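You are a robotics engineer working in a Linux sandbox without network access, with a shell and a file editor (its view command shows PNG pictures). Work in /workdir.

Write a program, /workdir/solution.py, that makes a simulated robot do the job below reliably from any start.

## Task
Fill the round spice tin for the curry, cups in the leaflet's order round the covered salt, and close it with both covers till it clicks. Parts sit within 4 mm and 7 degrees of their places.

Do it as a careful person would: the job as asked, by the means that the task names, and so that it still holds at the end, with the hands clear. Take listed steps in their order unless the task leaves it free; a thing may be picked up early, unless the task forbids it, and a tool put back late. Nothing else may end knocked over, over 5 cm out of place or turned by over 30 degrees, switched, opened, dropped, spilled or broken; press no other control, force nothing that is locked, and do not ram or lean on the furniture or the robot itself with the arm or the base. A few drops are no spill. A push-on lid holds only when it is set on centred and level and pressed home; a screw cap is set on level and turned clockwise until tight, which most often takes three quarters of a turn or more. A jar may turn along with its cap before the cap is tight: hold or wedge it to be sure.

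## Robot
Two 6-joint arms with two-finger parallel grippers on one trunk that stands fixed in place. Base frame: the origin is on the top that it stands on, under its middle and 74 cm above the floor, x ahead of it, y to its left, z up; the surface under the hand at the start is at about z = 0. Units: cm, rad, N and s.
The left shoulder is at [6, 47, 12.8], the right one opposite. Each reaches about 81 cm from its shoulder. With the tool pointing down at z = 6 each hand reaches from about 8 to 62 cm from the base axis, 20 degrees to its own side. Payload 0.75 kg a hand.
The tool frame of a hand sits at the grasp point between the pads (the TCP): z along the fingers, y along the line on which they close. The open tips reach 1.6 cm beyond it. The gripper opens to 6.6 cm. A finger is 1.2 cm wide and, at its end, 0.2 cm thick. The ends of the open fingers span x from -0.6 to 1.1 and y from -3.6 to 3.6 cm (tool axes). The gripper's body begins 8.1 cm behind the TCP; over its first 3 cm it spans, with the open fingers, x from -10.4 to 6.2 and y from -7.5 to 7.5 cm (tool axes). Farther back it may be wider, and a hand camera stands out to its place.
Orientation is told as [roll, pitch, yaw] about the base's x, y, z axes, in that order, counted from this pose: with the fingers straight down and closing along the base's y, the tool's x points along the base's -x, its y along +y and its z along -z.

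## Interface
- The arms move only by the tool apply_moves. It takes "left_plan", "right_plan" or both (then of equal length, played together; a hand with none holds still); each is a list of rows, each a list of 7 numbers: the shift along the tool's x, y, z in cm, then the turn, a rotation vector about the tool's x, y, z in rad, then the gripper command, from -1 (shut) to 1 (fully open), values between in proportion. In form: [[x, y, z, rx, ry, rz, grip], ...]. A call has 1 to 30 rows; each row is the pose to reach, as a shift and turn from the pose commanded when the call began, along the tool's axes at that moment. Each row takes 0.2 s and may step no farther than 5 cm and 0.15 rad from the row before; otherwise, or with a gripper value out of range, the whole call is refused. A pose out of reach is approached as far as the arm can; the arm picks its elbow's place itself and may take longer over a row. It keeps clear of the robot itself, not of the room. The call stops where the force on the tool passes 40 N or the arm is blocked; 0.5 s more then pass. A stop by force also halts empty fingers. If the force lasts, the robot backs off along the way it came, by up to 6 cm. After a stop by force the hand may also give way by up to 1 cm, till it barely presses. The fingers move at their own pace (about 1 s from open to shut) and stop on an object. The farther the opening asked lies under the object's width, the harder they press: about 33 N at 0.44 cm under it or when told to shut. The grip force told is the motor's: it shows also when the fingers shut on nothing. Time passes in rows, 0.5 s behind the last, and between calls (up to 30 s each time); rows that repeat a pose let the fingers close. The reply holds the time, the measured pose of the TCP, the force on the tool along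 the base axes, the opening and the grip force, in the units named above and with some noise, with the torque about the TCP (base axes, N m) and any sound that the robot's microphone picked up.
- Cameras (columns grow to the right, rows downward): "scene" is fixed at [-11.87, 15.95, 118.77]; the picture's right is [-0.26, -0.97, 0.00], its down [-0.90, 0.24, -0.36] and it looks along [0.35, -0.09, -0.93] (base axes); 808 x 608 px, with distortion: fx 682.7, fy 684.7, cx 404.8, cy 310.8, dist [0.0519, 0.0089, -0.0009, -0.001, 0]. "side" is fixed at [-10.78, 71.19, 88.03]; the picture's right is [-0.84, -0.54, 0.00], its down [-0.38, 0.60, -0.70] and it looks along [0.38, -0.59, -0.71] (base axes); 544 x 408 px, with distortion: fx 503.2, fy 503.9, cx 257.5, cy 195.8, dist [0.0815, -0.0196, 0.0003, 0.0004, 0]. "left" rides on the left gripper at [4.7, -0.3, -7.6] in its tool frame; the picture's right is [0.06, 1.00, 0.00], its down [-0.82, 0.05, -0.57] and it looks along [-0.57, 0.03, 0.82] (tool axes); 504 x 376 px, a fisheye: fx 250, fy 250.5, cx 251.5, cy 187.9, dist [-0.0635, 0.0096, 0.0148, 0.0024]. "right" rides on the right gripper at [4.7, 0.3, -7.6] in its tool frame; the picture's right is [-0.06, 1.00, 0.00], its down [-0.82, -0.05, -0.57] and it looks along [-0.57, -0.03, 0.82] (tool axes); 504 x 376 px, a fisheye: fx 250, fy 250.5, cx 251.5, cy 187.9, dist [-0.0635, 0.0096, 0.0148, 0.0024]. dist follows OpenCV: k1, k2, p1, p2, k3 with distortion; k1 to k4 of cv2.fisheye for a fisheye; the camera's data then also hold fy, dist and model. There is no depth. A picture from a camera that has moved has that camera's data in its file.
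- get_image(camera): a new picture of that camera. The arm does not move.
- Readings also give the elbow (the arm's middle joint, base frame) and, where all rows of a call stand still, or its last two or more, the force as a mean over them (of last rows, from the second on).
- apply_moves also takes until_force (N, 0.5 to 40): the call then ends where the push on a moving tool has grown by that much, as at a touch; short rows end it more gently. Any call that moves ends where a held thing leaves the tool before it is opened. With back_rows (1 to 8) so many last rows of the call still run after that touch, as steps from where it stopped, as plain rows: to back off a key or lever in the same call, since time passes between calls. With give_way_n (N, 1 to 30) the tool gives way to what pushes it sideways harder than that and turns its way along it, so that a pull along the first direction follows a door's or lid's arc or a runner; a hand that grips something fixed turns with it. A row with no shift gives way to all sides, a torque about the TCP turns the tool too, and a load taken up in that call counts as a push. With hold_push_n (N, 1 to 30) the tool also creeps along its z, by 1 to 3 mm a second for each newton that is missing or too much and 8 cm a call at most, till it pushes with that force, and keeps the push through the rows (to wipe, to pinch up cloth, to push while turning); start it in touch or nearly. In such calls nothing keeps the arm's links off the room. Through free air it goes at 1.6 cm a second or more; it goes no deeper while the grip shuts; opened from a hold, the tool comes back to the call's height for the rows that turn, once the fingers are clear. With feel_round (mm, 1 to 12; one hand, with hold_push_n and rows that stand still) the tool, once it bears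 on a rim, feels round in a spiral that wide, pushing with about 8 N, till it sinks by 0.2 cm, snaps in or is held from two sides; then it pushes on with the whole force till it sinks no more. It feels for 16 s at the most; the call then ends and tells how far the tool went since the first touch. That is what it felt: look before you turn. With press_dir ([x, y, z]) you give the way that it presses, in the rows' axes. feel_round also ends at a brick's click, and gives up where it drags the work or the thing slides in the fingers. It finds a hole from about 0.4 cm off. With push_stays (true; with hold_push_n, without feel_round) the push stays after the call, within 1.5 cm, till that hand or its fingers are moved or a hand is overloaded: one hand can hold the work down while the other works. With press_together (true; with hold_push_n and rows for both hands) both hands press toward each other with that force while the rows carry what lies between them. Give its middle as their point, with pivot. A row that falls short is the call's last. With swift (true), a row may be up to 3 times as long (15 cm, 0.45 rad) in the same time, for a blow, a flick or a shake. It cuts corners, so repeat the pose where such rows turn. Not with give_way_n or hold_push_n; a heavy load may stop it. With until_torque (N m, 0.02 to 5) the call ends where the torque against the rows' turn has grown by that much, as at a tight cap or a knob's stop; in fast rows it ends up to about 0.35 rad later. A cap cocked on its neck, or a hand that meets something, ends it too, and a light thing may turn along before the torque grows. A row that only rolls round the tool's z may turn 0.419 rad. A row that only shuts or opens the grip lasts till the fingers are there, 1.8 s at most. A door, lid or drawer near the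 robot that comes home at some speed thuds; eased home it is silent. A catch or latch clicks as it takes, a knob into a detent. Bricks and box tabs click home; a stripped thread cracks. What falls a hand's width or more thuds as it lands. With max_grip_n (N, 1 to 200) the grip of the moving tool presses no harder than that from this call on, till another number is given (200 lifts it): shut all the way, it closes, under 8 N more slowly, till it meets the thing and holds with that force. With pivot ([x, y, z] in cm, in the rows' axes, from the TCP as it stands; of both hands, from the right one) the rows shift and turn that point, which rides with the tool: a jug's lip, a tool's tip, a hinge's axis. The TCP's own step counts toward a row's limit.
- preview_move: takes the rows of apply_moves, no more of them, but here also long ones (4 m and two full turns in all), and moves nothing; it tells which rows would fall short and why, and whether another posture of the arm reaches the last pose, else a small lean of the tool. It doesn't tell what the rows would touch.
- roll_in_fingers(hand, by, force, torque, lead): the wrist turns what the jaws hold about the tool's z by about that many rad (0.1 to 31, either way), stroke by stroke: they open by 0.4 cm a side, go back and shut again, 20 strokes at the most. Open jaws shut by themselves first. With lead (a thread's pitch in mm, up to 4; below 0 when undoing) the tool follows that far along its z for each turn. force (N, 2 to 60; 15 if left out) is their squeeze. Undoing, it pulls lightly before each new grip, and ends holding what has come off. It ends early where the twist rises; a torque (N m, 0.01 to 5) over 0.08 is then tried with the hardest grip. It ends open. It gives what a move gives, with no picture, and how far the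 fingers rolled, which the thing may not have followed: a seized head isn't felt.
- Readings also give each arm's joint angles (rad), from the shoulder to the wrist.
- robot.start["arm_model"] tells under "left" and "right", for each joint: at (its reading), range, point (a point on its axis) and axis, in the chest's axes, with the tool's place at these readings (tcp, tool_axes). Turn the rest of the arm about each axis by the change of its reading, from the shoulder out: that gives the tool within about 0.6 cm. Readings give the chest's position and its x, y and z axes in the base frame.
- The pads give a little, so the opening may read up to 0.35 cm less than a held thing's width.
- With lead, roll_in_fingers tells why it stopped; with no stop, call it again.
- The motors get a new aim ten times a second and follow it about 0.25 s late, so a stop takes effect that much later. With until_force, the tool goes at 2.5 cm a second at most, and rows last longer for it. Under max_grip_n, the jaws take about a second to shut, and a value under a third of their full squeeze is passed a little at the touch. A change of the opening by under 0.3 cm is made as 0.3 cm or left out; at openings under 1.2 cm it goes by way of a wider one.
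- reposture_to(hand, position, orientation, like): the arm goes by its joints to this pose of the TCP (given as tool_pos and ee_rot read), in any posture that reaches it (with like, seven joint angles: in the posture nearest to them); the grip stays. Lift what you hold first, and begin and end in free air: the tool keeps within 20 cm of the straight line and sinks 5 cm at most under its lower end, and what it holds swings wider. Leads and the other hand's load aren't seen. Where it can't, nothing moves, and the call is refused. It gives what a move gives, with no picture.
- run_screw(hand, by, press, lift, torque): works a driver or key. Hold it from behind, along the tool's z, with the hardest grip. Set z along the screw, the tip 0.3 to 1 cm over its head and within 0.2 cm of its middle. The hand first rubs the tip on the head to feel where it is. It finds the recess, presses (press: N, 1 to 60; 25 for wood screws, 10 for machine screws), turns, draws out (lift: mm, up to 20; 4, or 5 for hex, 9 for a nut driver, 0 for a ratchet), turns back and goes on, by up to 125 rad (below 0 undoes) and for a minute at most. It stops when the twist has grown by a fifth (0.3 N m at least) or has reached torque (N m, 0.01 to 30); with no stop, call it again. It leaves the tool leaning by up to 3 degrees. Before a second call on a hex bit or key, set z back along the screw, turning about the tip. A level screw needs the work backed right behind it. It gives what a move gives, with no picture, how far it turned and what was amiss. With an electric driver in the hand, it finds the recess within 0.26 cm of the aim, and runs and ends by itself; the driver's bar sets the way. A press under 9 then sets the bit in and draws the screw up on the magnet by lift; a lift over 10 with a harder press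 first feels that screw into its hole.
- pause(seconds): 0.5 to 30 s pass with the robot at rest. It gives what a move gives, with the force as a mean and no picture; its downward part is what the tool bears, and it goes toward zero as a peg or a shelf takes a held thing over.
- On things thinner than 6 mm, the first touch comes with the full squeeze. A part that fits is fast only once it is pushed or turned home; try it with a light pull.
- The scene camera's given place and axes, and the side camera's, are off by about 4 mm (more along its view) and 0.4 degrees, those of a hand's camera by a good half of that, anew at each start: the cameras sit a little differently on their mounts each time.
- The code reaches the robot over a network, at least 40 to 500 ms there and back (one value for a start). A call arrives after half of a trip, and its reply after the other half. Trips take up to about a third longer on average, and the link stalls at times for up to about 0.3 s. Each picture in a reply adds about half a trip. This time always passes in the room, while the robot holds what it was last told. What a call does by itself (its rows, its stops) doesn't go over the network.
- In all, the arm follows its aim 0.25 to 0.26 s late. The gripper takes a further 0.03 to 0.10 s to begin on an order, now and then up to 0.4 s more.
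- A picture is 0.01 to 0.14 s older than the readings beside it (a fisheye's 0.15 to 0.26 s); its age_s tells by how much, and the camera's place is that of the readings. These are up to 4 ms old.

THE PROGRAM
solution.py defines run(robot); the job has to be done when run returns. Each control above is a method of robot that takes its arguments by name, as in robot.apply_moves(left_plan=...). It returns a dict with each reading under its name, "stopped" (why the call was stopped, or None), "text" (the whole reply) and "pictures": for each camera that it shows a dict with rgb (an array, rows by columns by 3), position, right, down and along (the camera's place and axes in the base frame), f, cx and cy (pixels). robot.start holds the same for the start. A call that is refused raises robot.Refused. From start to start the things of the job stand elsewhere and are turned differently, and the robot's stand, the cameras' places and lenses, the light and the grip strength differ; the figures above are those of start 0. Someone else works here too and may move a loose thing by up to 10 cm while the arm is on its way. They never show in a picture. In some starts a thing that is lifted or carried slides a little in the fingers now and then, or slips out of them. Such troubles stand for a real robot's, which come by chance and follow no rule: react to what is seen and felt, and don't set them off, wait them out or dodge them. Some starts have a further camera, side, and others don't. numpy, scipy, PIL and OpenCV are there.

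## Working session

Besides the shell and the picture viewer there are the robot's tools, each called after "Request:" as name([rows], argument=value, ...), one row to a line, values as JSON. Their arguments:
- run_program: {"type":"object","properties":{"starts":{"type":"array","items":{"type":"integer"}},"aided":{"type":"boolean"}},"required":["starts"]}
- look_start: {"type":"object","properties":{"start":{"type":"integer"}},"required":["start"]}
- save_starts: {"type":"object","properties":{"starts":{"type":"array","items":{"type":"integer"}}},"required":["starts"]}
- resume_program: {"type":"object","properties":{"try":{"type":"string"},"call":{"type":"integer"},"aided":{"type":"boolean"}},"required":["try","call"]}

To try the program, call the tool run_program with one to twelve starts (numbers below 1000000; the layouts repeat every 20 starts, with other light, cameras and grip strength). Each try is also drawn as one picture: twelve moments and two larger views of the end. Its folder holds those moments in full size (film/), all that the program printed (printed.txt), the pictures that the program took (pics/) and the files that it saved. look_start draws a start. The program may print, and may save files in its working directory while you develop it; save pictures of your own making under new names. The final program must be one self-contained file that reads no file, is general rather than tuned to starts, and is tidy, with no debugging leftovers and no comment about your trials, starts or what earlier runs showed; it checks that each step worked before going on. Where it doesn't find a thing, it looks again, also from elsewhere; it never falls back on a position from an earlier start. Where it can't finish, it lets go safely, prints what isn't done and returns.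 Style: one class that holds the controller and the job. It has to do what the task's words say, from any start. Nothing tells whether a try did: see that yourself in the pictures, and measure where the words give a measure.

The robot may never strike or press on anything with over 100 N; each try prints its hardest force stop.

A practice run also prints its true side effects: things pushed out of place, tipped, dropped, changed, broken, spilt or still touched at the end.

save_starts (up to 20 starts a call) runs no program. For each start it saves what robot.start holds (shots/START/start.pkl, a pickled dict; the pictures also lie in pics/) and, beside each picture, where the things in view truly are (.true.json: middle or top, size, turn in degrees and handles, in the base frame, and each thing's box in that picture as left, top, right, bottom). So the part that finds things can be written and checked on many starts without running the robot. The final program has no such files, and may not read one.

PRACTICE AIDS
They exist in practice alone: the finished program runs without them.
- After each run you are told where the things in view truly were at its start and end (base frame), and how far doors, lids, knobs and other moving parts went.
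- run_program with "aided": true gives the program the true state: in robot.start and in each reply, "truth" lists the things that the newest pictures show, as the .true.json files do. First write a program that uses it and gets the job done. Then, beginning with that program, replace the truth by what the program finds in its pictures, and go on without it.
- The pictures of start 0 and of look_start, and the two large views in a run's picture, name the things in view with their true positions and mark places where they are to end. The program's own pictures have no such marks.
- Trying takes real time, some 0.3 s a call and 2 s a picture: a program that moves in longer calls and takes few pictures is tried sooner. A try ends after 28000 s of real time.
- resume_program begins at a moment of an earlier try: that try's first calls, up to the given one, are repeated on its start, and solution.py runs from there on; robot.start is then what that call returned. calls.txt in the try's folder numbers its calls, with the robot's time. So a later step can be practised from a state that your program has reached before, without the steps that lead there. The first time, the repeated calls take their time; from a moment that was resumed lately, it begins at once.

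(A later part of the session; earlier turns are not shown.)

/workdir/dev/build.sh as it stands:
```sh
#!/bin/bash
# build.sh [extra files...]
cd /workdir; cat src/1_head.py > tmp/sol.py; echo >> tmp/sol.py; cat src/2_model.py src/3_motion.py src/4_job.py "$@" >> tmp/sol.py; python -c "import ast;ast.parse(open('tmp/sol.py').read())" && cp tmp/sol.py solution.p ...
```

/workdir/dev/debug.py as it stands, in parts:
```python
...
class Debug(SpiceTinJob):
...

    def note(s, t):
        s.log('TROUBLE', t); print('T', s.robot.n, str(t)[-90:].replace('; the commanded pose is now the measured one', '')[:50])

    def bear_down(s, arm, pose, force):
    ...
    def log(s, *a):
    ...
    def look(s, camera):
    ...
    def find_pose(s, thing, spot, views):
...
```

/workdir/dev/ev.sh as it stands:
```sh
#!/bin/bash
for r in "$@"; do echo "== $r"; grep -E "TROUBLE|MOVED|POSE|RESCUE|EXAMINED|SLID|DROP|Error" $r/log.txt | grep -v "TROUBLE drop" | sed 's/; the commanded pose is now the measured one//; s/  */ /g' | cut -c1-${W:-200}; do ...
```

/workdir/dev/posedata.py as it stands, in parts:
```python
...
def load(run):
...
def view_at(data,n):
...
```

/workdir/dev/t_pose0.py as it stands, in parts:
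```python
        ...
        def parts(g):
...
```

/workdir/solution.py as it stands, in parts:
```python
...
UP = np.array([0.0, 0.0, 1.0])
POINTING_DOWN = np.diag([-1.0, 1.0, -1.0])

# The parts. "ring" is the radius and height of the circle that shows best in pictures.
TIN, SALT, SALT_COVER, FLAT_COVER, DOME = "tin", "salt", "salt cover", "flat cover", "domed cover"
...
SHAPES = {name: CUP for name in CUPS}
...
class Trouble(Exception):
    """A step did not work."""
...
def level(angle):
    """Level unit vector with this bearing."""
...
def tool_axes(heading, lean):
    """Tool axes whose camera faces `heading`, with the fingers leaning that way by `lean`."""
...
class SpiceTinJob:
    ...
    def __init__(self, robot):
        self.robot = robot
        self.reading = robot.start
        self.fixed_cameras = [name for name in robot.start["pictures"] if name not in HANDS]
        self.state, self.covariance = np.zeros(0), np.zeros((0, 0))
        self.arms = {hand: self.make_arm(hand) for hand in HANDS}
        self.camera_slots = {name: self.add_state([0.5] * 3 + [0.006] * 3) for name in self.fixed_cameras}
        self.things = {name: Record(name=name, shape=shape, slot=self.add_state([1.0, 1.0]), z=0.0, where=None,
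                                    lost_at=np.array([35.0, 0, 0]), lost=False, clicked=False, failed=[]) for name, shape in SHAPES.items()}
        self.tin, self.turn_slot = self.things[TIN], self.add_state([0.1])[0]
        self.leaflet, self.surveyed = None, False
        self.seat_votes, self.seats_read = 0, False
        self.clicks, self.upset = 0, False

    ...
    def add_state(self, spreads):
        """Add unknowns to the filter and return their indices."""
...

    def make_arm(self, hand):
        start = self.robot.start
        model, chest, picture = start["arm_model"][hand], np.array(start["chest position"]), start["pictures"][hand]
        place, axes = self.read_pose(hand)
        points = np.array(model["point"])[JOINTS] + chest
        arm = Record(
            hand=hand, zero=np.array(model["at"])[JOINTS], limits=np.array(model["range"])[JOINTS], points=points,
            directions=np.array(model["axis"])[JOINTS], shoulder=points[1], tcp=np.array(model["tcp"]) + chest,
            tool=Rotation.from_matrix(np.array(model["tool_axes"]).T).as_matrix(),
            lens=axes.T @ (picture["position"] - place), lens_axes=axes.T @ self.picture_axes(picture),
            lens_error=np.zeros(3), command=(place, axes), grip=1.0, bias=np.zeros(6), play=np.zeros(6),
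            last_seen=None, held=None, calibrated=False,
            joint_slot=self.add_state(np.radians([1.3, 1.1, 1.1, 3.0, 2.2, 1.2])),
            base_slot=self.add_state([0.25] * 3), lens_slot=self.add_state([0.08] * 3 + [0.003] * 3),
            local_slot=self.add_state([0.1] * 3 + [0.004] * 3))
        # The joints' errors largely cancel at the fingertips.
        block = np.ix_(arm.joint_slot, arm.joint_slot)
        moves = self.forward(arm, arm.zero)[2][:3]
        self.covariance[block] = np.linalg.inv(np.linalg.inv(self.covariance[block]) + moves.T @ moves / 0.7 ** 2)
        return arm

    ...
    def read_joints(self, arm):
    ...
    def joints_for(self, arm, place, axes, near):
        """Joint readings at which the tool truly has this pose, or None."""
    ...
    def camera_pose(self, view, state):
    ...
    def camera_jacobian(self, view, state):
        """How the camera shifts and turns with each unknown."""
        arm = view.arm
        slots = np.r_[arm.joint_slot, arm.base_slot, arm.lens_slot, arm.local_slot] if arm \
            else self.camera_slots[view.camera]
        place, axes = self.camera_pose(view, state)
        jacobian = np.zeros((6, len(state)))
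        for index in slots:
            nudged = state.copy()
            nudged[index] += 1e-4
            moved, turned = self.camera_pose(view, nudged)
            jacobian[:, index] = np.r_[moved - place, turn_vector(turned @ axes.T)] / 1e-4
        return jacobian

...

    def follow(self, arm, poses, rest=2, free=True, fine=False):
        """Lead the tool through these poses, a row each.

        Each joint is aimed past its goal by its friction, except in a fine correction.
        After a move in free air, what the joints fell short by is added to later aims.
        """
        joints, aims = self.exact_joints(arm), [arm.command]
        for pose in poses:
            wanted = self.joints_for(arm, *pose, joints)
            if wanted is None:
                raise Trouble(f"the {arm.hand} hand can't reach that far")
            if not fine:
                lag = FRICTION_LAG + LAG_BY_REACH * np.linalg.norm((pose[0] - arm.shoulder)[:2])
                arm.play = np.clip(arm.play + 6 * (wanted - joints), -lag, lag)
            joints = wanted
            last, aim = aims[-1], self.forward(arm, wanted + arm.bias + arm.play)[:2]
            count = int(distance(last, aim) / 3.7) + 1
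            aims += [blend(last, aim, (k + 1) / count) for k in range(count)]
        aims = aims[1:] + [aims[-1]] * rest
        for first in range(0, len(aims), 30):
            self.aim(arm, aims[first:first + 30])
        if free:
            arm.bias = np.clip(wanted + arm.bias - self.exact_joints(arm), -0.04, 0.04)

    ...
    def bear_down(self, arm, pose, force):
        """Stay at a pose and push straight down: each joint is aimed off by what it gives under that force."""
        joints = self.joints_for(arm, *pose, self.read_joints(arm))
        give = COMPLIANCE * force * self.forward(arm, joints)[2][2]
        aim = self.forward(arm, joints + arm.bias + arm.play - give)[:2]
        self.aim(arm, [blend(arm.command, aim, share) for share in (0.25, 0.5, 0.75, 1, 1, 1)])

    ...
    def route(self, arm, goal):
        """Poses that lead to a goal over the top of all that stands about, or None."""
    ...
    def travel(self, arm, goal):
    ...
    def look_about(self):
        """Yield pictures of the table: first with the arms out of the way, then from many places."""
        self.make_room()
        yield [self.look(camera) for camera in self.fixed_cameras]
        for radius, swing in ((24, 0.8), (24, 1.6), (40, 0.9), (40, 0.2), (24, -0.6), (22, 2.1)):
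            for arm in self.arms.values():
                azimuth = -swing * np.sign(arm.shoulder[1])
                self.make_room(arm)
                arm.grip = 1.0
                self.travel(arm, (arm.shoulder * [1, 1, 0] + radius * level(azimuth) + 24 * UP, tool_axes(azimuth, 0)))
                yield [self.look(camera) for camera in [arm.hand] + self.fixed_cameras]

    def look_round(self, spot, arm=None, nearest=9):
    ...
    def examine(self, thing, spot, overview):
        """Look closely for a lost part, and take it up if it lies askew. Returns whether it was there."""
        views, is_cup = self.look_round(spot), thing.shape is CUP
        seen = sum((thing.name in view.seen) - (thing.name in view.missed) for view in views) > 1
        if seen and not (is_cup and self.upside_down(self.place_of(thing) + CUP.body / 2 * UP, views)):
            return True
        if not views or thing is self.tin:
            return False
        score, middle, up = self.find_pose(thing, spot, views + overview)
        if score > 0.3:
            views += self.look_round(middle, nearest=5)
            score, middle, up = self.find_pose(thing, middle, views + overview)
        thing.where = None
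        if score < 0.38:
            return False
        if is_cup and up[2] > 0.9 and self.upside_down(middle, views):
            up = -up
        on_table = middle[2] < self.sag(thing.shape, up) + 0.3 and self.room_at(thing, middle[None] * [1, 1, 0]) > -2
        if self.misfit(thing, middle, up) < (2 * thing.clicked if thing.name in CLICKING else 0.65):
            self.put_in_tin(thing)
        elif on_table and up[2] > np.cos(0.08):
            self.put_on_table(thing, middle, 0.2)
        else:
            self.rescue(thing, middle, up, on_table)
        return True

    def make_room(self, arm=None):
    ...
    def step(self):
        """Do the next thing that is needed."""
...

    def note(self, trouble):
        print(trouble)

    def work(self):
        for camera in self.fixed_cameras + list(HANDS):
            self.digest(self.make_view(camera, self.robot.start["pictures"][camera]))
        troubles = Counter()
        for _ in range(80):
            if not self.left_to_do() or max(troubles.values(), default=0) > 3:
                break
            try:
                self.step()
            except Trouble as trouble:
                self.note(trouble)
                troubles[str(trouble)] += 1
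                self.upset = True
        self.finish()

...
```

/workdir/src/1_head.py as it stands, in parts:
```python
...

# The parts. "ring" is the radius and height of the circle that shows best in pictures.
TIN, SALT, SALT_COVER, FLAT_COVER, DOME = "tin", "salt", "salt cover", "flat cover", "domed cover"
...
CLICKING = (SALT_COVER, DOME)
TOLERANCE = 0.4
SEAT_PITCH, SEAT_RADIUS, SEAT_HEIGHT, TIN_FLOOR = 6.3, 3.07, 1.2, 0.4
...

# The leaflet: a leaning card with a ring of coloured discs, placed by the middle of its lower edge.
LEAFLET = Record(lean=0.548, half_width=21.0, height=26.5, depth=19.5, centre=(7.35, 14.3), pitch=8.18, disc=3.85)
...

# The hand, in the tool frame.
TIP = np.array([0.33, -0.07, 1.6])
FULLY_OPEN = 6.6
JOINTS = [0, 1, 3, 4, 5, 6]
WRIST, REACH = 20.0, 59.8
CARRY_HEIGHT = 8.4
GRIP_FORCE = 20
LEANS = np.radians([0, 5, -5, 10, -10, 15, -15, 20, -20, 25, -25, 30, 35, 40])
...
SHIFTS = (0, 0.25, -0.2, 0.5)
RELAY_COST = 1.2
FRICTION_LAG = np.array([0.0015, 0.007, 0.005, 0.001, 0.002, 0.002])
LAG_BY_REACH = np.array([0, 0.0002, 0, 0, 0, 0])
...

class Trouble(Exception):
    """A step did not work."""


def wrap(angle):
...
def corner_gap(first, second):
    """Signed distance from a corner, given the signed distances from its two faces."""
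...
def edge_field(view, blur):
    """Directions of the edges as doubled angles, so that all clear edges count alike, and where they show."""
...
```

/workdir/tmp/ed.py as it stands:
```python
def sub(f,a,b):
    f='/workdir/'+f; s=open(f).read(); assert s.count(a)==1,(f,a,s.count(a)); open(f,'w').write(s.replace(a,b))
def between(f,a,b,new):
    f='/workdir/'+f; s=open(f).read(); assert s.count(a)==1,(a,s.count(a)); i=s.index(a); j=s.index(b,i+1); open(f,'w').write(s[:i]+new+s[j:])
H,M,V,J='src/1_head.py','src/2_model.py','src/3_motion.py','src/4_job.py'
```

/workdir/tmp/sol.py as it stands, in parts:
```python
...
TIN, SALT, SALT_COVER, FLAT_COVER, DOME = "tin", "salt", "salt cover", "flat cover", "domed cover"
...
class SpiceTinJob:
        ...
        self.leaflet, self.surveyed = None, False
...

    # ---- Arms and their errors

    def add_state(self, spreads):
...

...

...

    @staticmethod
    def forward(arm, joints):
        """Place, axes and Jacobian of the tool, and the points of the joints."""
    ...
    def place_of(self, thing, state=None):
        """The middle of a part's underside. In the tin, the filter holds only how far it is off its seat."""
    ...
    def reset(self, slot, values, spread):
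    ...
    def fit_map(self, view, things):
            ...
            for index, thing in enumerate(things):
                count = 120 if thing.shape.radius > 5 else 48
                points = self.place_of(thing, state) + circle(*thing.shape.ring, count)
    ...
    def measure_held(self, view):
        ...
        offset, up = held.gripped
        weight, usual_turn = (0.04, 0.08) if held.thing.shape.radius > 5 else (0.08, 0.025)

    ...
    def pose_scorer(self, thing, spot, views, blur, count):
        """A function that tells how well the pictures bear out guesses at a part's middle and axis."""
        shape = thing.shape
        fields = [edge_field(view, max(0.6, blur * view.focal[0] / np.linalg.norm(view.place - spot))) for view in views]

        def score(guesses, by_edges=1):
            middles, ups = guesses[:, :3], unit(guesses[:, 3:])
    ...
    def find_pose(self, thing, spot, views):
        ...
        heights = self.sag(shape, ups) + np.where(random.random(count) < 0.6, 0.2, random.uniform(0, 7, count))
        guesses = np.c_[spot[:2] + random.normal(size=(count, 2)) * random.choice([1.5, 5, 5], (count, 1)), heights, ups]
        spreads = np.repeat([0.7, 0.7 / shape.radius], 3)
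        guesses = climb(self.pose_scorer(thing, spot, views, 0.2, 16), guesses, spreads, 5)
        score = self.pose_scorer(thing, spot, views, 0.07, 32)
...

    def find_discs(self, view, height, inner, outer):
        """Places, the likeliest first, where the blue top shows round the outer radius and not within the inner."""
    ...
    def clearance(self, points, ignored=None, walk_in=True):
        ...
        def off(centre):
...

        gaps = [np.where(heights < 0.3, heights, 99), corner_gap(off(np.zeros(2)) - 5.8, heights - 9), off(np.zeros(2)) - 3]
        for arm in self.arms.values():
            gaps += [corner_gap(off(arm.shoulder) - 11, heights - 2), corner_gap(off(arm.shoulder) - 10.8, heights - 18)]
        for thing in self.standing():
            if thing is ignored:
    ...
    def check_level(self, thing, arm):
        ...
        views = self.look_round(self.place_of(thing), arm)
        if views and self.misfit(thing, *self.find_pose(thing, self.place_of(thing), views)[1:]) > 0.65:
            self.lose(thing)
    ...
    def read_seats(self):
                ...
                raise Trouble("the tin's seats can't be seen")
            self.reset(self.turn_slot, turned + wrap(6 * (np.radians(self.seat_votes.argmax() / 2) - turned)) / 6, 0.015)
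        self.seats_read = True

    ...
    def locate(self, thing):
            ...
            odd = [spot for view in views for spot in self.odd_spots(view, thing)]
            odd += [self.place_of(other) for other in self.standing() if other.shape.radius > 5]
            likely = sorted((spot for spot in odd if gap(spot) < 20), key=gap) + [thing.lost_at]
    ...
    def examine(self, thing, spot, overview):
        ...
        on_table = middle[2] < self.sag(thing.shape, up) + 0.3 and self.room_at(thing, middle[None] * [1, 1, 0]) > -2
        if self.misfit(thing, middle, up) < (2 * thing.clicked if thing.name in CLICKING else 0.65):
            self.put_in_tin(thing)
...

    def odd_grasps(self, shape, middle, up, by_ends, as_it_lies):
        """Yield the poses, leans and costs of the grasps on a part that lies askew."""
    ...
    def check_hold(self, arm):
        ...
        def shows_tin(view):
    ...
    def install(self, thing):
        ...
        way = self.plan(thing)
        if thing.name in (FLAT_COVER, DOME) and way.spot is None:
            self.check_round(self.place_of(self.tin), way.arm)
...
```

```bash
cd /workdir && W=150 dev/ev.sh runs/023_start* | sed 's/views.*//'; grep RELEASED runs/023_start4/log.txt | cut -c1-120
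```

```text
== runs/023_start4
 34 65.3 POSE salt at [39.96 0.29] score 0.61 mid [42.07 -1.76 2.76] up [-0. 0.03 1. ] tilt 2 true [42.1, -2.1, 3.0] 180 
 41 86.9 POSE salt at [42.07 -1.76] score 0.62 mid [42.09 -1.78 2.74] up [-0. 0.04 1. ] tilt 2 true [42.1, -2.1, 3.0] 180 
 41 86.9 RESCUE salt right cost 5.3 slant -163 open 6.55 lean 15
 55 122.0 EXAMINED salt [39.96 0.29] True None
 64 136.9 POSE salt at [ 36.56 -17.2 ] score 0.84 mid [ 36.79 -17.28 1.5 ] up [-0.06 0.02 1. ] tilt 4 true [36.6, -17.6, 1.7] 180 
 70 152.5 POSE salt at [ 36.79 -17.28] score 0.85 mid [ 36.77 -17.27 1.51] up [-0.06 0.01 1. ] tilt 4 true [36.6, -17.6, 1.7] 180 
 70 152.5 RESCUE salt right cost 3.1 slant 132 open 6.55 lean None
 90 201.4 TROUBLE the salt is not where it should be
 100 217.2 POSE salt at [ 37.6 -15.8] score 0.62 mid [ 37.06 -15.43 2.75] up [0.46 0.89 0.04] tilt 88 true [37.0, -15.9, 2.8] 90 
 106 232.8 POSE salt at [ 37.06 -15.43] score 0.61 mid [ 37.06 -15.43 2.74] up [0.46 0.88 0.04] tilt 88 true [37.0, -15.9, 2.8] 90 
 106 232.8 RESCUE salt right cost 0.3 slant 68 open 6.55 lean None
 116 260.4 TROUBLE stopped in row 7 (right hand): the held thing left the tool
 128 279.2 EXAMINED salt [ 35.8 -22.27] True table
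  26   53.1    RELEASED salt [42.1, -2.1, 3.0] [1.3, 4.7] tilt 180 tin [40.0, 0.0, 3.3]
  57  125.8    RELEASED salt [36.6, -17.6, 1.7] [0.0, 3.4] tilt 180 tin [40.0, 0.0, 3.3]
  84  189.9    RELEASED salt [37.0, -15.9, 2.8] [-0.4, 6.0] tilt 90 tin [40.0, 0.0, 3.3]
 120  268.1    RELEASED salt [35.8, -22.6, 1.7] [0.0, 3.4] tilt 0 tin [40.0, 0.0, 3.3]
 155  316.1    RELEASED salt [39.9, 0.1, 2.1] [0.4, 3.8] tilt 0 tin [40.0, 0.1, 3.3]
```

```bash
cd /workdir && dev/build.sh dev/debug.py; cat > tmp/q.py <<'EOF'
exec(open('/workdir/dev/posedata.py').read())
import glob
def ev(job,V,name,spot):
    t=job.things[name]; w=t.where; t.where=None
    s,m,u=job.find_pose(t,spot,V); c=job.pose_scorer(t,spot,V,.07,32)(np.r_[m,u][None],by_edges=0)[0]; t.where=w
    return '%.2f/%.2f'%(s,c)
for r in sys.argv[1:]:
    L=open(r+'/log.txt').read().split('\n'); d=load(r); o=[]
    def views(tag):
        n0=int([l for l in L if tag in l and 'RELAY' not in l][0][:4]); X=[view_at(d,n) for n in [k for k in sorted(d[2]) if k<=n0][-3:]]
        return X[-1][0],[v for _,v in X]
    job,V=views('PICK flat cover'); c=job.place_of(job.tin)
    o+=['saltcov true',ev(job,V,SALT_COVER,c),'flat false',ev(job,V,FLAT_COVER,c),'dome false',ev(job,V,DOME,c)]
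    job,V=views('PICK domed'); o+=['flat true',ev(job,V,FLAT_COVER,c),'dome on flat false',ev(job,V,DOME,c)]
    print(r[5:],*o)
EOF
export OMP_NUM_THREADS=1; (python tmp/q.py runs/019_start2{0,1,5} runs/015_start{2,8} > tmp/o1.txt & python tmp/q.py runs/019_start{27,31,33} runs/015_start{10,17} > tmp/o2.txt; wait); cat tmp/o1.txt tmp/o2.txt; grep -h "POSE dome" runs/01[6-8]*/log.txt | sed 's/views.*//; s/  */ /g' | cut -c1-140
```

```text
019_start20 saltcov true 0.84/0.16 flat false 0.32/0.00 dome false 0.35/-0.01 flat true 0.64/0.12 dome on flat false 0.38/0.06
019_start21 saltcov true 0.85/0.16 flat false 0.33/-0.00 dome false 0.35/0.03 flat true 0.59/0.16 dome on flat false 0.41/0.05
019_start25 saltcov true 0.85/0.16 flat false 0.32/0.00 dome false 0.33/0.01 flat true 0.62/0.11 dome on flat false 0.38/0.06
015_start2 saltcov true 0.85/0.16 flat false 0.30/-0.02 dome false 0.34/-0.06 flat true 0.63/0.12 dome on flat false 0.38/0.04
015_start8 saltcov true 0.84/0.16 flat false 0.36/-0.03 dome false 0.36/0.01 flat true 0.62/0.10 dome on flat false 0.40/0.05
019_start27 saltcov true 0.86/0.16 flat false 0.30/0.00 dome false 0.34/-0.06 flat true 0.63/0.12 dome on flat false 0.43/0.08
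019_start31 saltcov true 0.85/0.16 flat false 0.32/0.00 dome false 0.33/-0.03 flat true 0.64/0.13 dome on flat false 0.46/0.07
019_start33 saltcov true 0.87/0.16 flat false 0.38/-0.03 dome false 0.37/0.00 flat true 0.66/0.14 dome on flat false 0.40/0.05
015_start10 saltcov true 0.86/0.16 flat false 0.32/0.00 dome false 0.34/-0.06 flat true 0.63/0.12 dome on flat false 0.39/0.09
015_start17 saltcov true 0.85/0.16 flat false 0.31/-0.01 dome false 0.32/0.04 flat true 0.63/0.12 dome on flat false 0.42/0.08
 688 1143.7 POSE domed cover at [ 41. -10.] score 1.08 mid [47.96 -5.48 4.92] up [ 0.15 -0.34 0.93] tilt 22 true [48.1, -6.1, 6.0] 22 
 694 1155.2 POSE domed cover at [47.79 -5.09] score 1.13 mid [48. -5.43 4.87] up [ 0.15 -0.33 0.93] tilt 21 true [48.1, -6.1, 6.0] 22 
 574 1022.2 POSE domed cover at [43.05 6.36] score 0.60 mid [46.3 -4.65 5.18] up [ 0.1 -0.39 0.92] tilt 24 true [46.4, -5.2, 6.2] 24 
 581 1041.2 POSE domed cover at [46.3 -4.65] score 0.66 mid [46.34 -4.62 5.13] up [ 0.11 -0.39 0.91] tilt 24 true [46.4, -5.2, 6.2] 24 
```

```bash
cd /workdir && python - <<'EOF'
exec(open('tmp/ed.py').read())
sub(J,'''        score, middle, up = self.find_pose(thing, spot, views + overview)
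        if score > 0.3:
''','''        sure = 0.38 if is_cup else 0.52
        score, middle, up = self.find_pose(thing, spot, views + overview)
        if score > sure - 0.08:
''')
sub(J,"        if score < 0.38:\n","        if score < sure:\n")
sub(J,'''                self.make_room(arm)
                arm.grip = 1.0
                self.travel(arm, (arm.shoulder * [1, 1, 0] + radius * level(azimuth) + 24 * UP, tool_axes(azimuth, 0)))
                yield [self.look(camera) for camera in [arm.hand] + self.fixed_cameras]
''','''                pose = arm.shoulder * [1, 1, 0] + radius * level(azimuth) + 24 * UP, tool_axes(azimuth, 0)
                self.make_room(arm)
                if self.route(arm, pose):
                    arm.grip = 1.0
                    self.travel(arm, pose)
                    yield [self.look(camera) for camera in [arm.hand] + self.fixed_cameras]
''')
sub(J,'''    def note(self, trouble):
        print(trouble)

''','')
s=open(J).read().replace("self.note(trouble)",'print(f"Setback: {trouble}.")'); open(J,'w').write(s)
sub(V,'''            wanted = self.joints_for(arm, *pose, joints)
            if wanted is None:
                raise Trouble(f"the {arm.hand} hand can't reach that far")
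''','''            wanted = self.reach(arm, pose, joints)
''')
sub(V,"        joints = self.joints_for(arm, *pose, self.read_joints(arm))\n        give","        joints = self.reach(arm, pose, self.read_joints(arm))\n        give")
sub(V,'''    def follow(self, arm, poses, rest=2, free=True, fine=False):''','''    def reach(self, arm, pose, near):
        joints = self.joints_for(arm, *pose, near)
        if joints is None:
            raise Trouble(f"the {arm.hand} hand can't reach that far")
        return joints

    def follow(self, arm, poses, free=True, fine=False):''')
sub(V,"aims = aims[1:] + [aims[-1]] * rest","aims = aims[1:] + [aims[-1]] * 2")
sub(M,'''            moved, turned = self.camera_pose(view, nudged)
            jacobian[:, index] = np.r_[moved - place,''','''            shifted, turned = self.camera_pose(view, nudged)
            jacobian[:, index] = np.r_[shifted - place,''')
sub(M,'''        self.things = {name: Record(name=name, shape=shape, slot=self.add_state([1.0, 1.0]), z=0.0, where=None,
                                    lost_at=np.array([35.0, 0, 0]), lost=False, clicked=False, failed=[]) for name, shape in SHAPES.items()}
''','''        self.things = {name: self.make_thing(name) for name in SHAPES}
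''')
sub(M,'''    def make_arm(self, hand):''','''    def make_thing(self, name):
        """A part. It is on the "table", in the "tin" or in a "hand"; None says that it has to be looked for."""
        return Record(name=name, shape=SHAPES[name], slot=self.add_state([1.0, 1.0]), z=0.0, where=None, lost=False,
                      lost_at=WORK_AREA, clicked=False, failed=[])

    def make_arm(self, hand):''')
sub(H,"POINTING_DOWN = np.diag([-1.0, 1.0, -1.0])\n","POINTING_DOWN = np.diag([-1.0, 1.0, -1.0])\nWORK_AREA = np.array([35.0, 0.0, 0.0])\n")
# debug hooks
s=open('dev/debug.py').read()
s=s.replace('''    def note(s, t):
        s.log('TROUBLE', t); print('T', s.robot.n, str(t)[-90:].replace('; the commanded pose is now the measured one', '')[:50])
''','''    def step(s):
        try: super().step()
        except Trouble as t: s.log('TROUBLE', t); raise Trouble(str(t).replace('; the commanded pose is now the measured one', '')[-46:])

    def note(s, t): print('T', t)
''')
open('dev/debug.py','w').write(s)
EOF
dev/build.sh; awk 'length>120 {print FILENAME": "FNR": "length}' src/*.py; python - <<'EOF'
import ast,re
src=open('/workdir/solution.py').read(); t=ast.parse(src)
names=[]
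for n in t.body:
    if isinstance(n,ast.Assign):
        for x in ast.walk(n.targets[0]):
            if isinstance(x,ast.Name): names.append(x.id)
    if isinstance(n,ast.FunctionDef): names.append(n.name)
    if isinstance(n,ast.ClassDef): names+=[m.name for m in n.body if isinstance(m,ast.FunctionDef)]
    if isinstance(n,(ast.Import,ast.ImportFrom)): names+=[a.asname or a.name for a in n.names]
print([k for k in set(names) if len(re.findall(r'\b'+k+r'\b',src))<2])
for f in ast.walk(t):
    if isinstance(f,ast.FunctionDef):
        st={x.id for x in ast.walk(f) if isinstance(x,ast.Name) and isinstance(x.ctx,ast.Store)}|{a.arg for a in f.args.args}
        ld={x.id for x in ast.walk(f) if isinstance(x,ast.Name) and isinstance(x.ctx,ast.Load)}
        if st-ld-{'_'}: print(f.name,st-ld-{'_'})
EOF
```

```text
src/2_model.py: 408: 121
src/2_model.py: 431: 121
src/3_motion.py: 11: 124
src/3_motion.py: 13: 121
src/4_job.py: 101: 121
['run', '__init__']
find_discs {'self'}
odd_grasps {'self'}
```

```bash
cd /workdir && python - <<'EOF'
exec(open('tmp/ed.py').read())
sub(M,'''        shape = thing.shape
        fields = [edge_field(view, max(0.6, blur * view.focal[0] / np.linalg.norm(view.place - spot))) for view in views]
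''','''        shape = thing.shape
        scales = [view.focal[0] / np.linalg.norm(view.place - spot) for view in views]
        fields = [edge_field(view, max(0.6, blur * scale)) for view, scale in zip(views, scales)]
''')
sub(M,'''        guesses = np.c_[spot[:2] + random.normal(size=(count, 2)) * random.choice([1.5, 5, 5], (count, 1)), heights, ups]
        spreads = np.repeat([0.7, 0.7 / shape.radius], 3)
''','''        offsets = random.normal(size=(count, 2)) * random.choice([1.5, 5, 5], (count, 1))
        guesses, spreads = np.c_[spot[:2] + offsets, heights, ups], np.repeat([0.7, 0.7 / shape.radius], 3)
''')
sub(V,'''        gaps = [np.where(heights < 0.3, heights, 99), corner_gap(off(np.zeros(2)) - 5.8, heights - 9), off(np.zeros(2)) - 3]
        for arm in self.arms.values():
            gaps += [corner_gap(off(arm.shoulder) - 11, heights - 2), corner_gap(off(arm.shoulder) - 10.8, heights - 18)]
''','''        gaps = [np.where(heights < 0.3, heights, np.inf)]
        gaps += [corner_gap(off(np.zeros(2)) - radius, heights - top) for radius, top in TRUNK]
        gaps += [corner_gap(off(arm.shoulder) - radius, heights - top)
                 for arm in self.arms.values() for radius, top in SHOULDER]
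''')
sub(H,'''# The hand, in the tool frame.
TIP = np.array([0.33, -0.07, 1.6])
FULLY_OPEN = 6.6
JOINTS = [0, 1, 3, 4, 5, 6]
WRIST, REACH = 20.0, 59.8
CARRY_HEIGHT = 8.4
''','''# The robot. The trunk and the shoulders are upright cylinders, as (radius, top).
TRUNK, SHOULDER = ((5.8, 9), (3, 200)), ((11, 2), (10.8, 18))
JOINTS = [0, 1, 3, 4, 5, 6]  # the readings that belong to real joints
WRIST, REACH = 20.0, 59.8  # from the tool to the wrist, and at most from there to the shoulder
TIP = np.array([0.33, -0.07, 1.6])  # between the fingertips, in the tool frame
FULLY_OPEN = 6.6
FRICTION_LAG = np.array([0.0015, 0.007, 0.005, 0.001, 0.002, 0.002])  # rad
LAG_BY_REACH = np.array([0, 0.0002, 0, 0, 0, 0])  # rad per cm
COMPLIANCE = np.array([6, 3.3, 3, 12, 12, 20]) * 1e-5  # rad per N cm

# Ways to hold and carry a part.
CARRY_HEIGHT = 8.4
''')
between(H,"RELAY_COST = 1.2\n","\n\nclass Trouble","RELAY_COST = 1.2\n")
sub(J,'''            self.reset(self.turn_slot, turned + wrap(6 * (np.radians(self.seat_votes.argmax() / 2) - turned)) / 6, 0.015)
''','''            seat = np.radians(self.seat_votes.argmax() / 2)
            self.reset(self.turn_slot, turned + wrap(6 * (seat - turned)) / 6, 0.015)
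''')
between(H,'# The parts. "ring"','# The leaflet:','''# The parts. A part's body may carry a knob. "ring" is the radius and height of the circle that shows best,
# as an edge of the given kind; "width" is what the fingers shut on, and "grasp" the height of their tips.
TIN, SALT, SALT_COVER, FLAT_COVER, DOME = "tin", "salt", "salt cover", "flat cover", "domed cover"
CUPS = (SALT, "curry leaf", "chilli powder", "mustard seed", "turmeric", "cumin", "split gram")
CUP = Record(radius=2.8, body=3.4, height=3.4, ring=(2.745, 3.37), edge="rim", width=5.55, grasp=2.2)
SHAPES = {
    **dict.fromkeys(CUPS, CUP),
    TIN: Record(radius=10.2, body=6.6, height=6.6, ring=(10.1, 6.53), edge="ridge"),
    SALT_COVER: Record(radius=2.8, body=0.6, height=1.9, ring=(2.82, 0.55), edge="outline", width=1.3, grasp=0.95),
    FLAT_COVER: Record(radius=9.8, body=0.4, height=1.7, ring=(9.78, 0.35), edge="outline", width=1.75, grasp=0.8),
    DOME: Record(radius=10.6, body=2.3, height=4.3, ring=(10.45, 1.1), edge="outline", width=2.9, grasp=2.9)}
WIDE, CLICKING = (TIN, FLAT_COVER, DOME), (SALT_COVER, DOME)

# The inside of the tin, and how the parts go into it. Heights are those of a part's underside.
SEAT_PITCH, SEAT_RADIUS, SEAT_HEIGHT, TIN_FLOOR = 6.3, 3.07, 1.2, 0.4
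TIN_BORE, LEDGE_RADIUS, LEDGE_TOP = 10.05, 9.55, 5.4
ENTRY_HEIGHT = {**dict.fromkeys(CUPS, 1.3), SALT_COVER: 3.8, FLAT_COVER: 6.6, DOME: 6.6}
SET_ON_BELOW = {**dict.fromkeys(CUPS, 0.9), SALT_COVER: 3.65, FLAT_COVER: 6.1, DOME: 6.6}
RESTING_HEIGHT = {**dict.fromkeys(CUPS, TIN_FLOOR), SALT_COVER: 3.3, FLAT_COVER: 5.4, DOME: 5.6}
AIM_WITHIN = {**dict.fromkeys(CUPS, 0.2), SALT_COVER: 0.14, FLAT_COVER: 0.14, DOME: 0.2}
OFF_SEAT, MISFIT = 0.4, 0.65

''')
for f in (M,V,J):
    s=open(f).read()
    s=s.replace("held.thing.shape.radius > 5","held.thing.name in WIDE").replace("thing.shape.radius > 5","thing.name in WIDE").replace("other.shape.radius > 5","other.name in WIDE").replace("TOLERANCE","OFF_SEAT").replace("else 0.65):","else MISFIT):").replace("[1:]) > 0.65:","[1:]) > MISFIT:")
    s=s.replace("    def find_discs(self, view,","    @staticmethod\n    def find_discs(view,").replace("    def odd_grasps(self, shape,","    @staticmethod\n    def odd_grasps(shape,")
    open(f,'w').write(s)
sub(J,'''        hidden = thing.name in WIDE
        found = shows_tin(self.check_hold(arm)) or hidden or any(map(shows_tin, map(self.look, self.fixed_cameras)))
''','''        found = (shows_tin(self.check_hold(arm)) or thing.name in WIDE
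                 or any(shows_tin(self.look(camera)) for camera in self.fixed_cameras))
''')
sub(J,"        if thing.name in (FLAT_COVER, DOME) and way.spot is None:","        if thing.name in WIDE and way.spot is None:")
sub(M,"    # ---- Arms and their errors\n","    # ---- The filter, the arms and their errors\n")
EOF
dev/build.sh dev/debug.py; awk 'length>120 {print FILENAME": "FNR": "length}' src/*.py; grep -n "radius > 5\|> 0.65" src/*.py; sed -n 17,90p src/1_head.py
```

```text
HANDS = ("left", "right")
UP = np.array([0.0, 0.0, 1.0])
POINTING_DOWN = np.diag([-1.0, 1.0, -1.0])
WORK_AREA = np.array([35.0, 0.0, 0.0])

# The parts. A part's body may carry a knob. "ring" is the radius and height of the circle that shows best,
# as an edge of the given kind; "width" is what the fingers shut on, and "grasp" the height of their tips.
TIN, SALT, SALT_COVER, FLAT_COVER, DOME = "tin", "salt", "salt cover", "flat cover", "domed cover"
CUPS = (SALT, "curry leaf", "chilli powder", "mustard seed", "turmeric", "cumin", "split gram")
CUP = Record(radius=2.8, body=3.4, height=3.4, ring=(2.745, 3.37), edge="rim", width=5.55, grasp=2.2)
SHAPES = {
    **dict.fromkeys(CUPS, CUP),
    TIN: Record(radius=10.2, body=6.6, height=6.6, ring=(10.1, 6.53), edge="ridge"),
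    SALT_COVER: Record(radius=2.8, body=0.6, height=1.9, ring=(2.82, 0.55), edge="outline", width=1.3, grasp=0.95),
    FLAT_COVER: Record(radius=9.8, body=0.4, height=1.7, ring=(9.78, 0.35), edge="outline", width=1.75, grasp=0.8),
    DOME: Record(radius=10.6, body=2.3, height=4.3, ring=(10.45, 1.1), edge="outline", width=2.9, grasp=2.9)}
WIDE, CLICKING = (TIN, FLAT_COVER, DOME), (SALT_COVER, DOME)

# The inside of the tin, and how the parts go into it. Heights are those of a part's underside.
SEAT_PITCH, SEAT_RADIUS, SEAT_HEIGHT, TIN_FLOOR = 6.3, 3.07, 1.2, 0.4
TIN_BORE, LEDGE_RADIUS, LEDGE_TOP = 10.05, 9.55, 5.4
ENTRY_HEIGHT = {**dict.fromkeys(CUPS, 1.3), SALT_COVER: 3.8, FLAT_COVER: 6.6, DOME: 6.6}
SET_ON_BELOW = {**dict.fromkeys(CUPS, 0.9), SALT_COVER: 3.65, FLAT_COVER: 6.1, DOME: 6.6}
RESTING_HEIGHT = {**dict.fromkeys(CUPS, TIN_FLOOR), SALT_COVER: 3.3, FLAT_COVER: 5.4, DOME: 5.6}
AIM_WITHIN = {**dict.fromkeys(CUPS, 0.2), SALT_COVER: 0.14, FLAT_COVER: 0.14, DOME: 0.2}
OFF_SEAT, MISFIT = 0.4, 0.65

# The leaflet: a leaning card with a ring of coloured discs, placed by the middle of its lower edge.
LEAFLET = Record(lean=0.548, half_width=21.0, height=26.5, depth=19.5, centre=(7.35, 14.3), pitch=8.18, disc=3.85)

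# Colours as log(red, green, blue) relative to the table top.
CUP_COLOURS = {
    SALT: (0.8, 0.53, 0.31), "curry leaf": (-0.55, -0.54, -1.2), "chilli powder": (0.57, -0.82, -1.23),
    "mustard seed": (-0.75, -1.13, -1.36), "turmeric": (0.86, 0.26, -1.52), "cumin": (-0.02, -0.53, -1.07),
    "split gram": (0.66, 0.33, -0.12)}
DISC_COLOURS = {
    SALT: (1.05, 0.78, 0.57), "curry leaf": (-0.04, 0.03, -0.72), "chilli powder": (0.82, -0.54, -0.94),
    "mustard seed": (-0.33, -0.72, -0.92), "turmeric": (1.0, 0.5, -1.15), "cumin": (0.54, 0.0, -0.63),
    "split gram": (0.99, 0.67, 0.31)}
STEEL, BRASS, BLACK = np.array([0.55, 0.28, 0.0]), (0.45, -0.03, -1.07), (-0.6, -0.85, -1.08)

# How a part looks from any side: circular edges as (radius, height, 1 on top or -1 underneath),
# and circles of even colour on its top as (radius, height, colour).
EDGES = {
    **dict.fromkeys(CUPS, ((2.635, 3.4, 1), (2.775, 3.37, 1), (2.67, 0.03, -1))),
    SALT_COVER: ((2.8, 0.55, 1), (0.64, 1.8, 1)),
    FLAT_COVER: ((9.75, 0.35, 1), (5.97, 0.1, 1), (0.66, 1.72, 1)),
    DOME: ((10.45, 1.1, 1), (1.47, 4.12, 1))}
PATCHES = {
    **{name: ((0.9, 3.3, colour), (1.8, 3.3, np.subtract(colour, 0.2))) for name, colour in CUP_COLOURS.items()},
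    SALT_COVER: ((1.9, 0.6, STEEL), (0.3, 1.85, BLACK)),
    FLAT_COVER: ((6.5, 0.3, STEEL), (0.3, 1.65, BRASS)),
    DOME: ((6.5, 1.8, STEEL), (0.7, 4.2, BLACK))}

# The robot. The trunk and the shoulders are upright cylinders, as (radius, top).
TRUNK, SHOULDER = ((5.8, 9), (3, 200)), ((11, 2), (10.8, 18))
JOINTS = [0, 1, 3, 4, 5, 6]  # the readings that belong to real joints
WRIST, REACH = 20.0, 59.8  # from the tool to the wrist, and at most from there to the shoulder
TIP = np.array([0.33, -0.07, 1.6])  # between the fingertips, in the tool frame
FULLY_OPEN = 6.6
FRICTION_LAG = np.array([0.0015, 0.007, 0.005, 0.001, 0.002, 0.002])  # rad
LAG_BY_REACH = np.array([0, 0.0002, 0, 0, 0, 0])  # rad per cm
COMPLIANCE = np.array([6, 3.3, 3, 12, 12, 20]) * 1e-5  # rad per N cm

# Ways to hold and carry a part.
CARRY_HEIGHT = 8.4
GRIP_FORCE = 20
LEANS = np.radians([0, 5, -5, 10, -10, 15, -15, 20, -20, 25, -25, 30, 35, 40])
LEAN_LIMITS = np.radians([-35, 50])
SHIFTS = (0, 0.25, -0.2, 0.5)
RELAY_COST = 1.2
```

```bash
cd /workdir && ls && wc -l src/*.py solution.py && cat dev/build.sh && cat dev/ev.sh && ls runs | tail -20
```

```text
dev
old
pics
runs
shots
solution.py
src
start0
tmp
   342 src/1_head.py
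   583 src/2_model.py
   214 src/3_motion.py
   583 src/4_job.py
  1851 solution.py
  3573 total
#!/bin/bash
# build.sh [extra files...]
cd /workdir; cat src/1_head.py > tmp/sol.py; echo >> tmp/sol.py; cat src/2_model.py src/3_motion.py src/4_job.py "$@" >> tmp/sol.py; python -c "import ast;ast.parse(open('tmp/sol.py').read())" && cp tmp/sol.py solution.py
#!/bin/bash
for r in "$@"; do echo "== $r"; grep -E "TROUBLE|MOVED|POSE|RESCUE|EXAMINED|SLID|DROP|Error" $r/log.txt | grep -v "TROUBLE drop" | sed 's/; the commanded pose is now the measured one//; s/  */ /g' | cut -c1-${W:-200}; done
017_start3
017_start4
017_start6
017_start7
018_start1
018_start12
018_start3
018_start4
018_start6
018_start9
019_start20
019_start21
019_start25
019_start27
019_start31
019_start33
020_start20
021_start20
022_start6
023_start4
```

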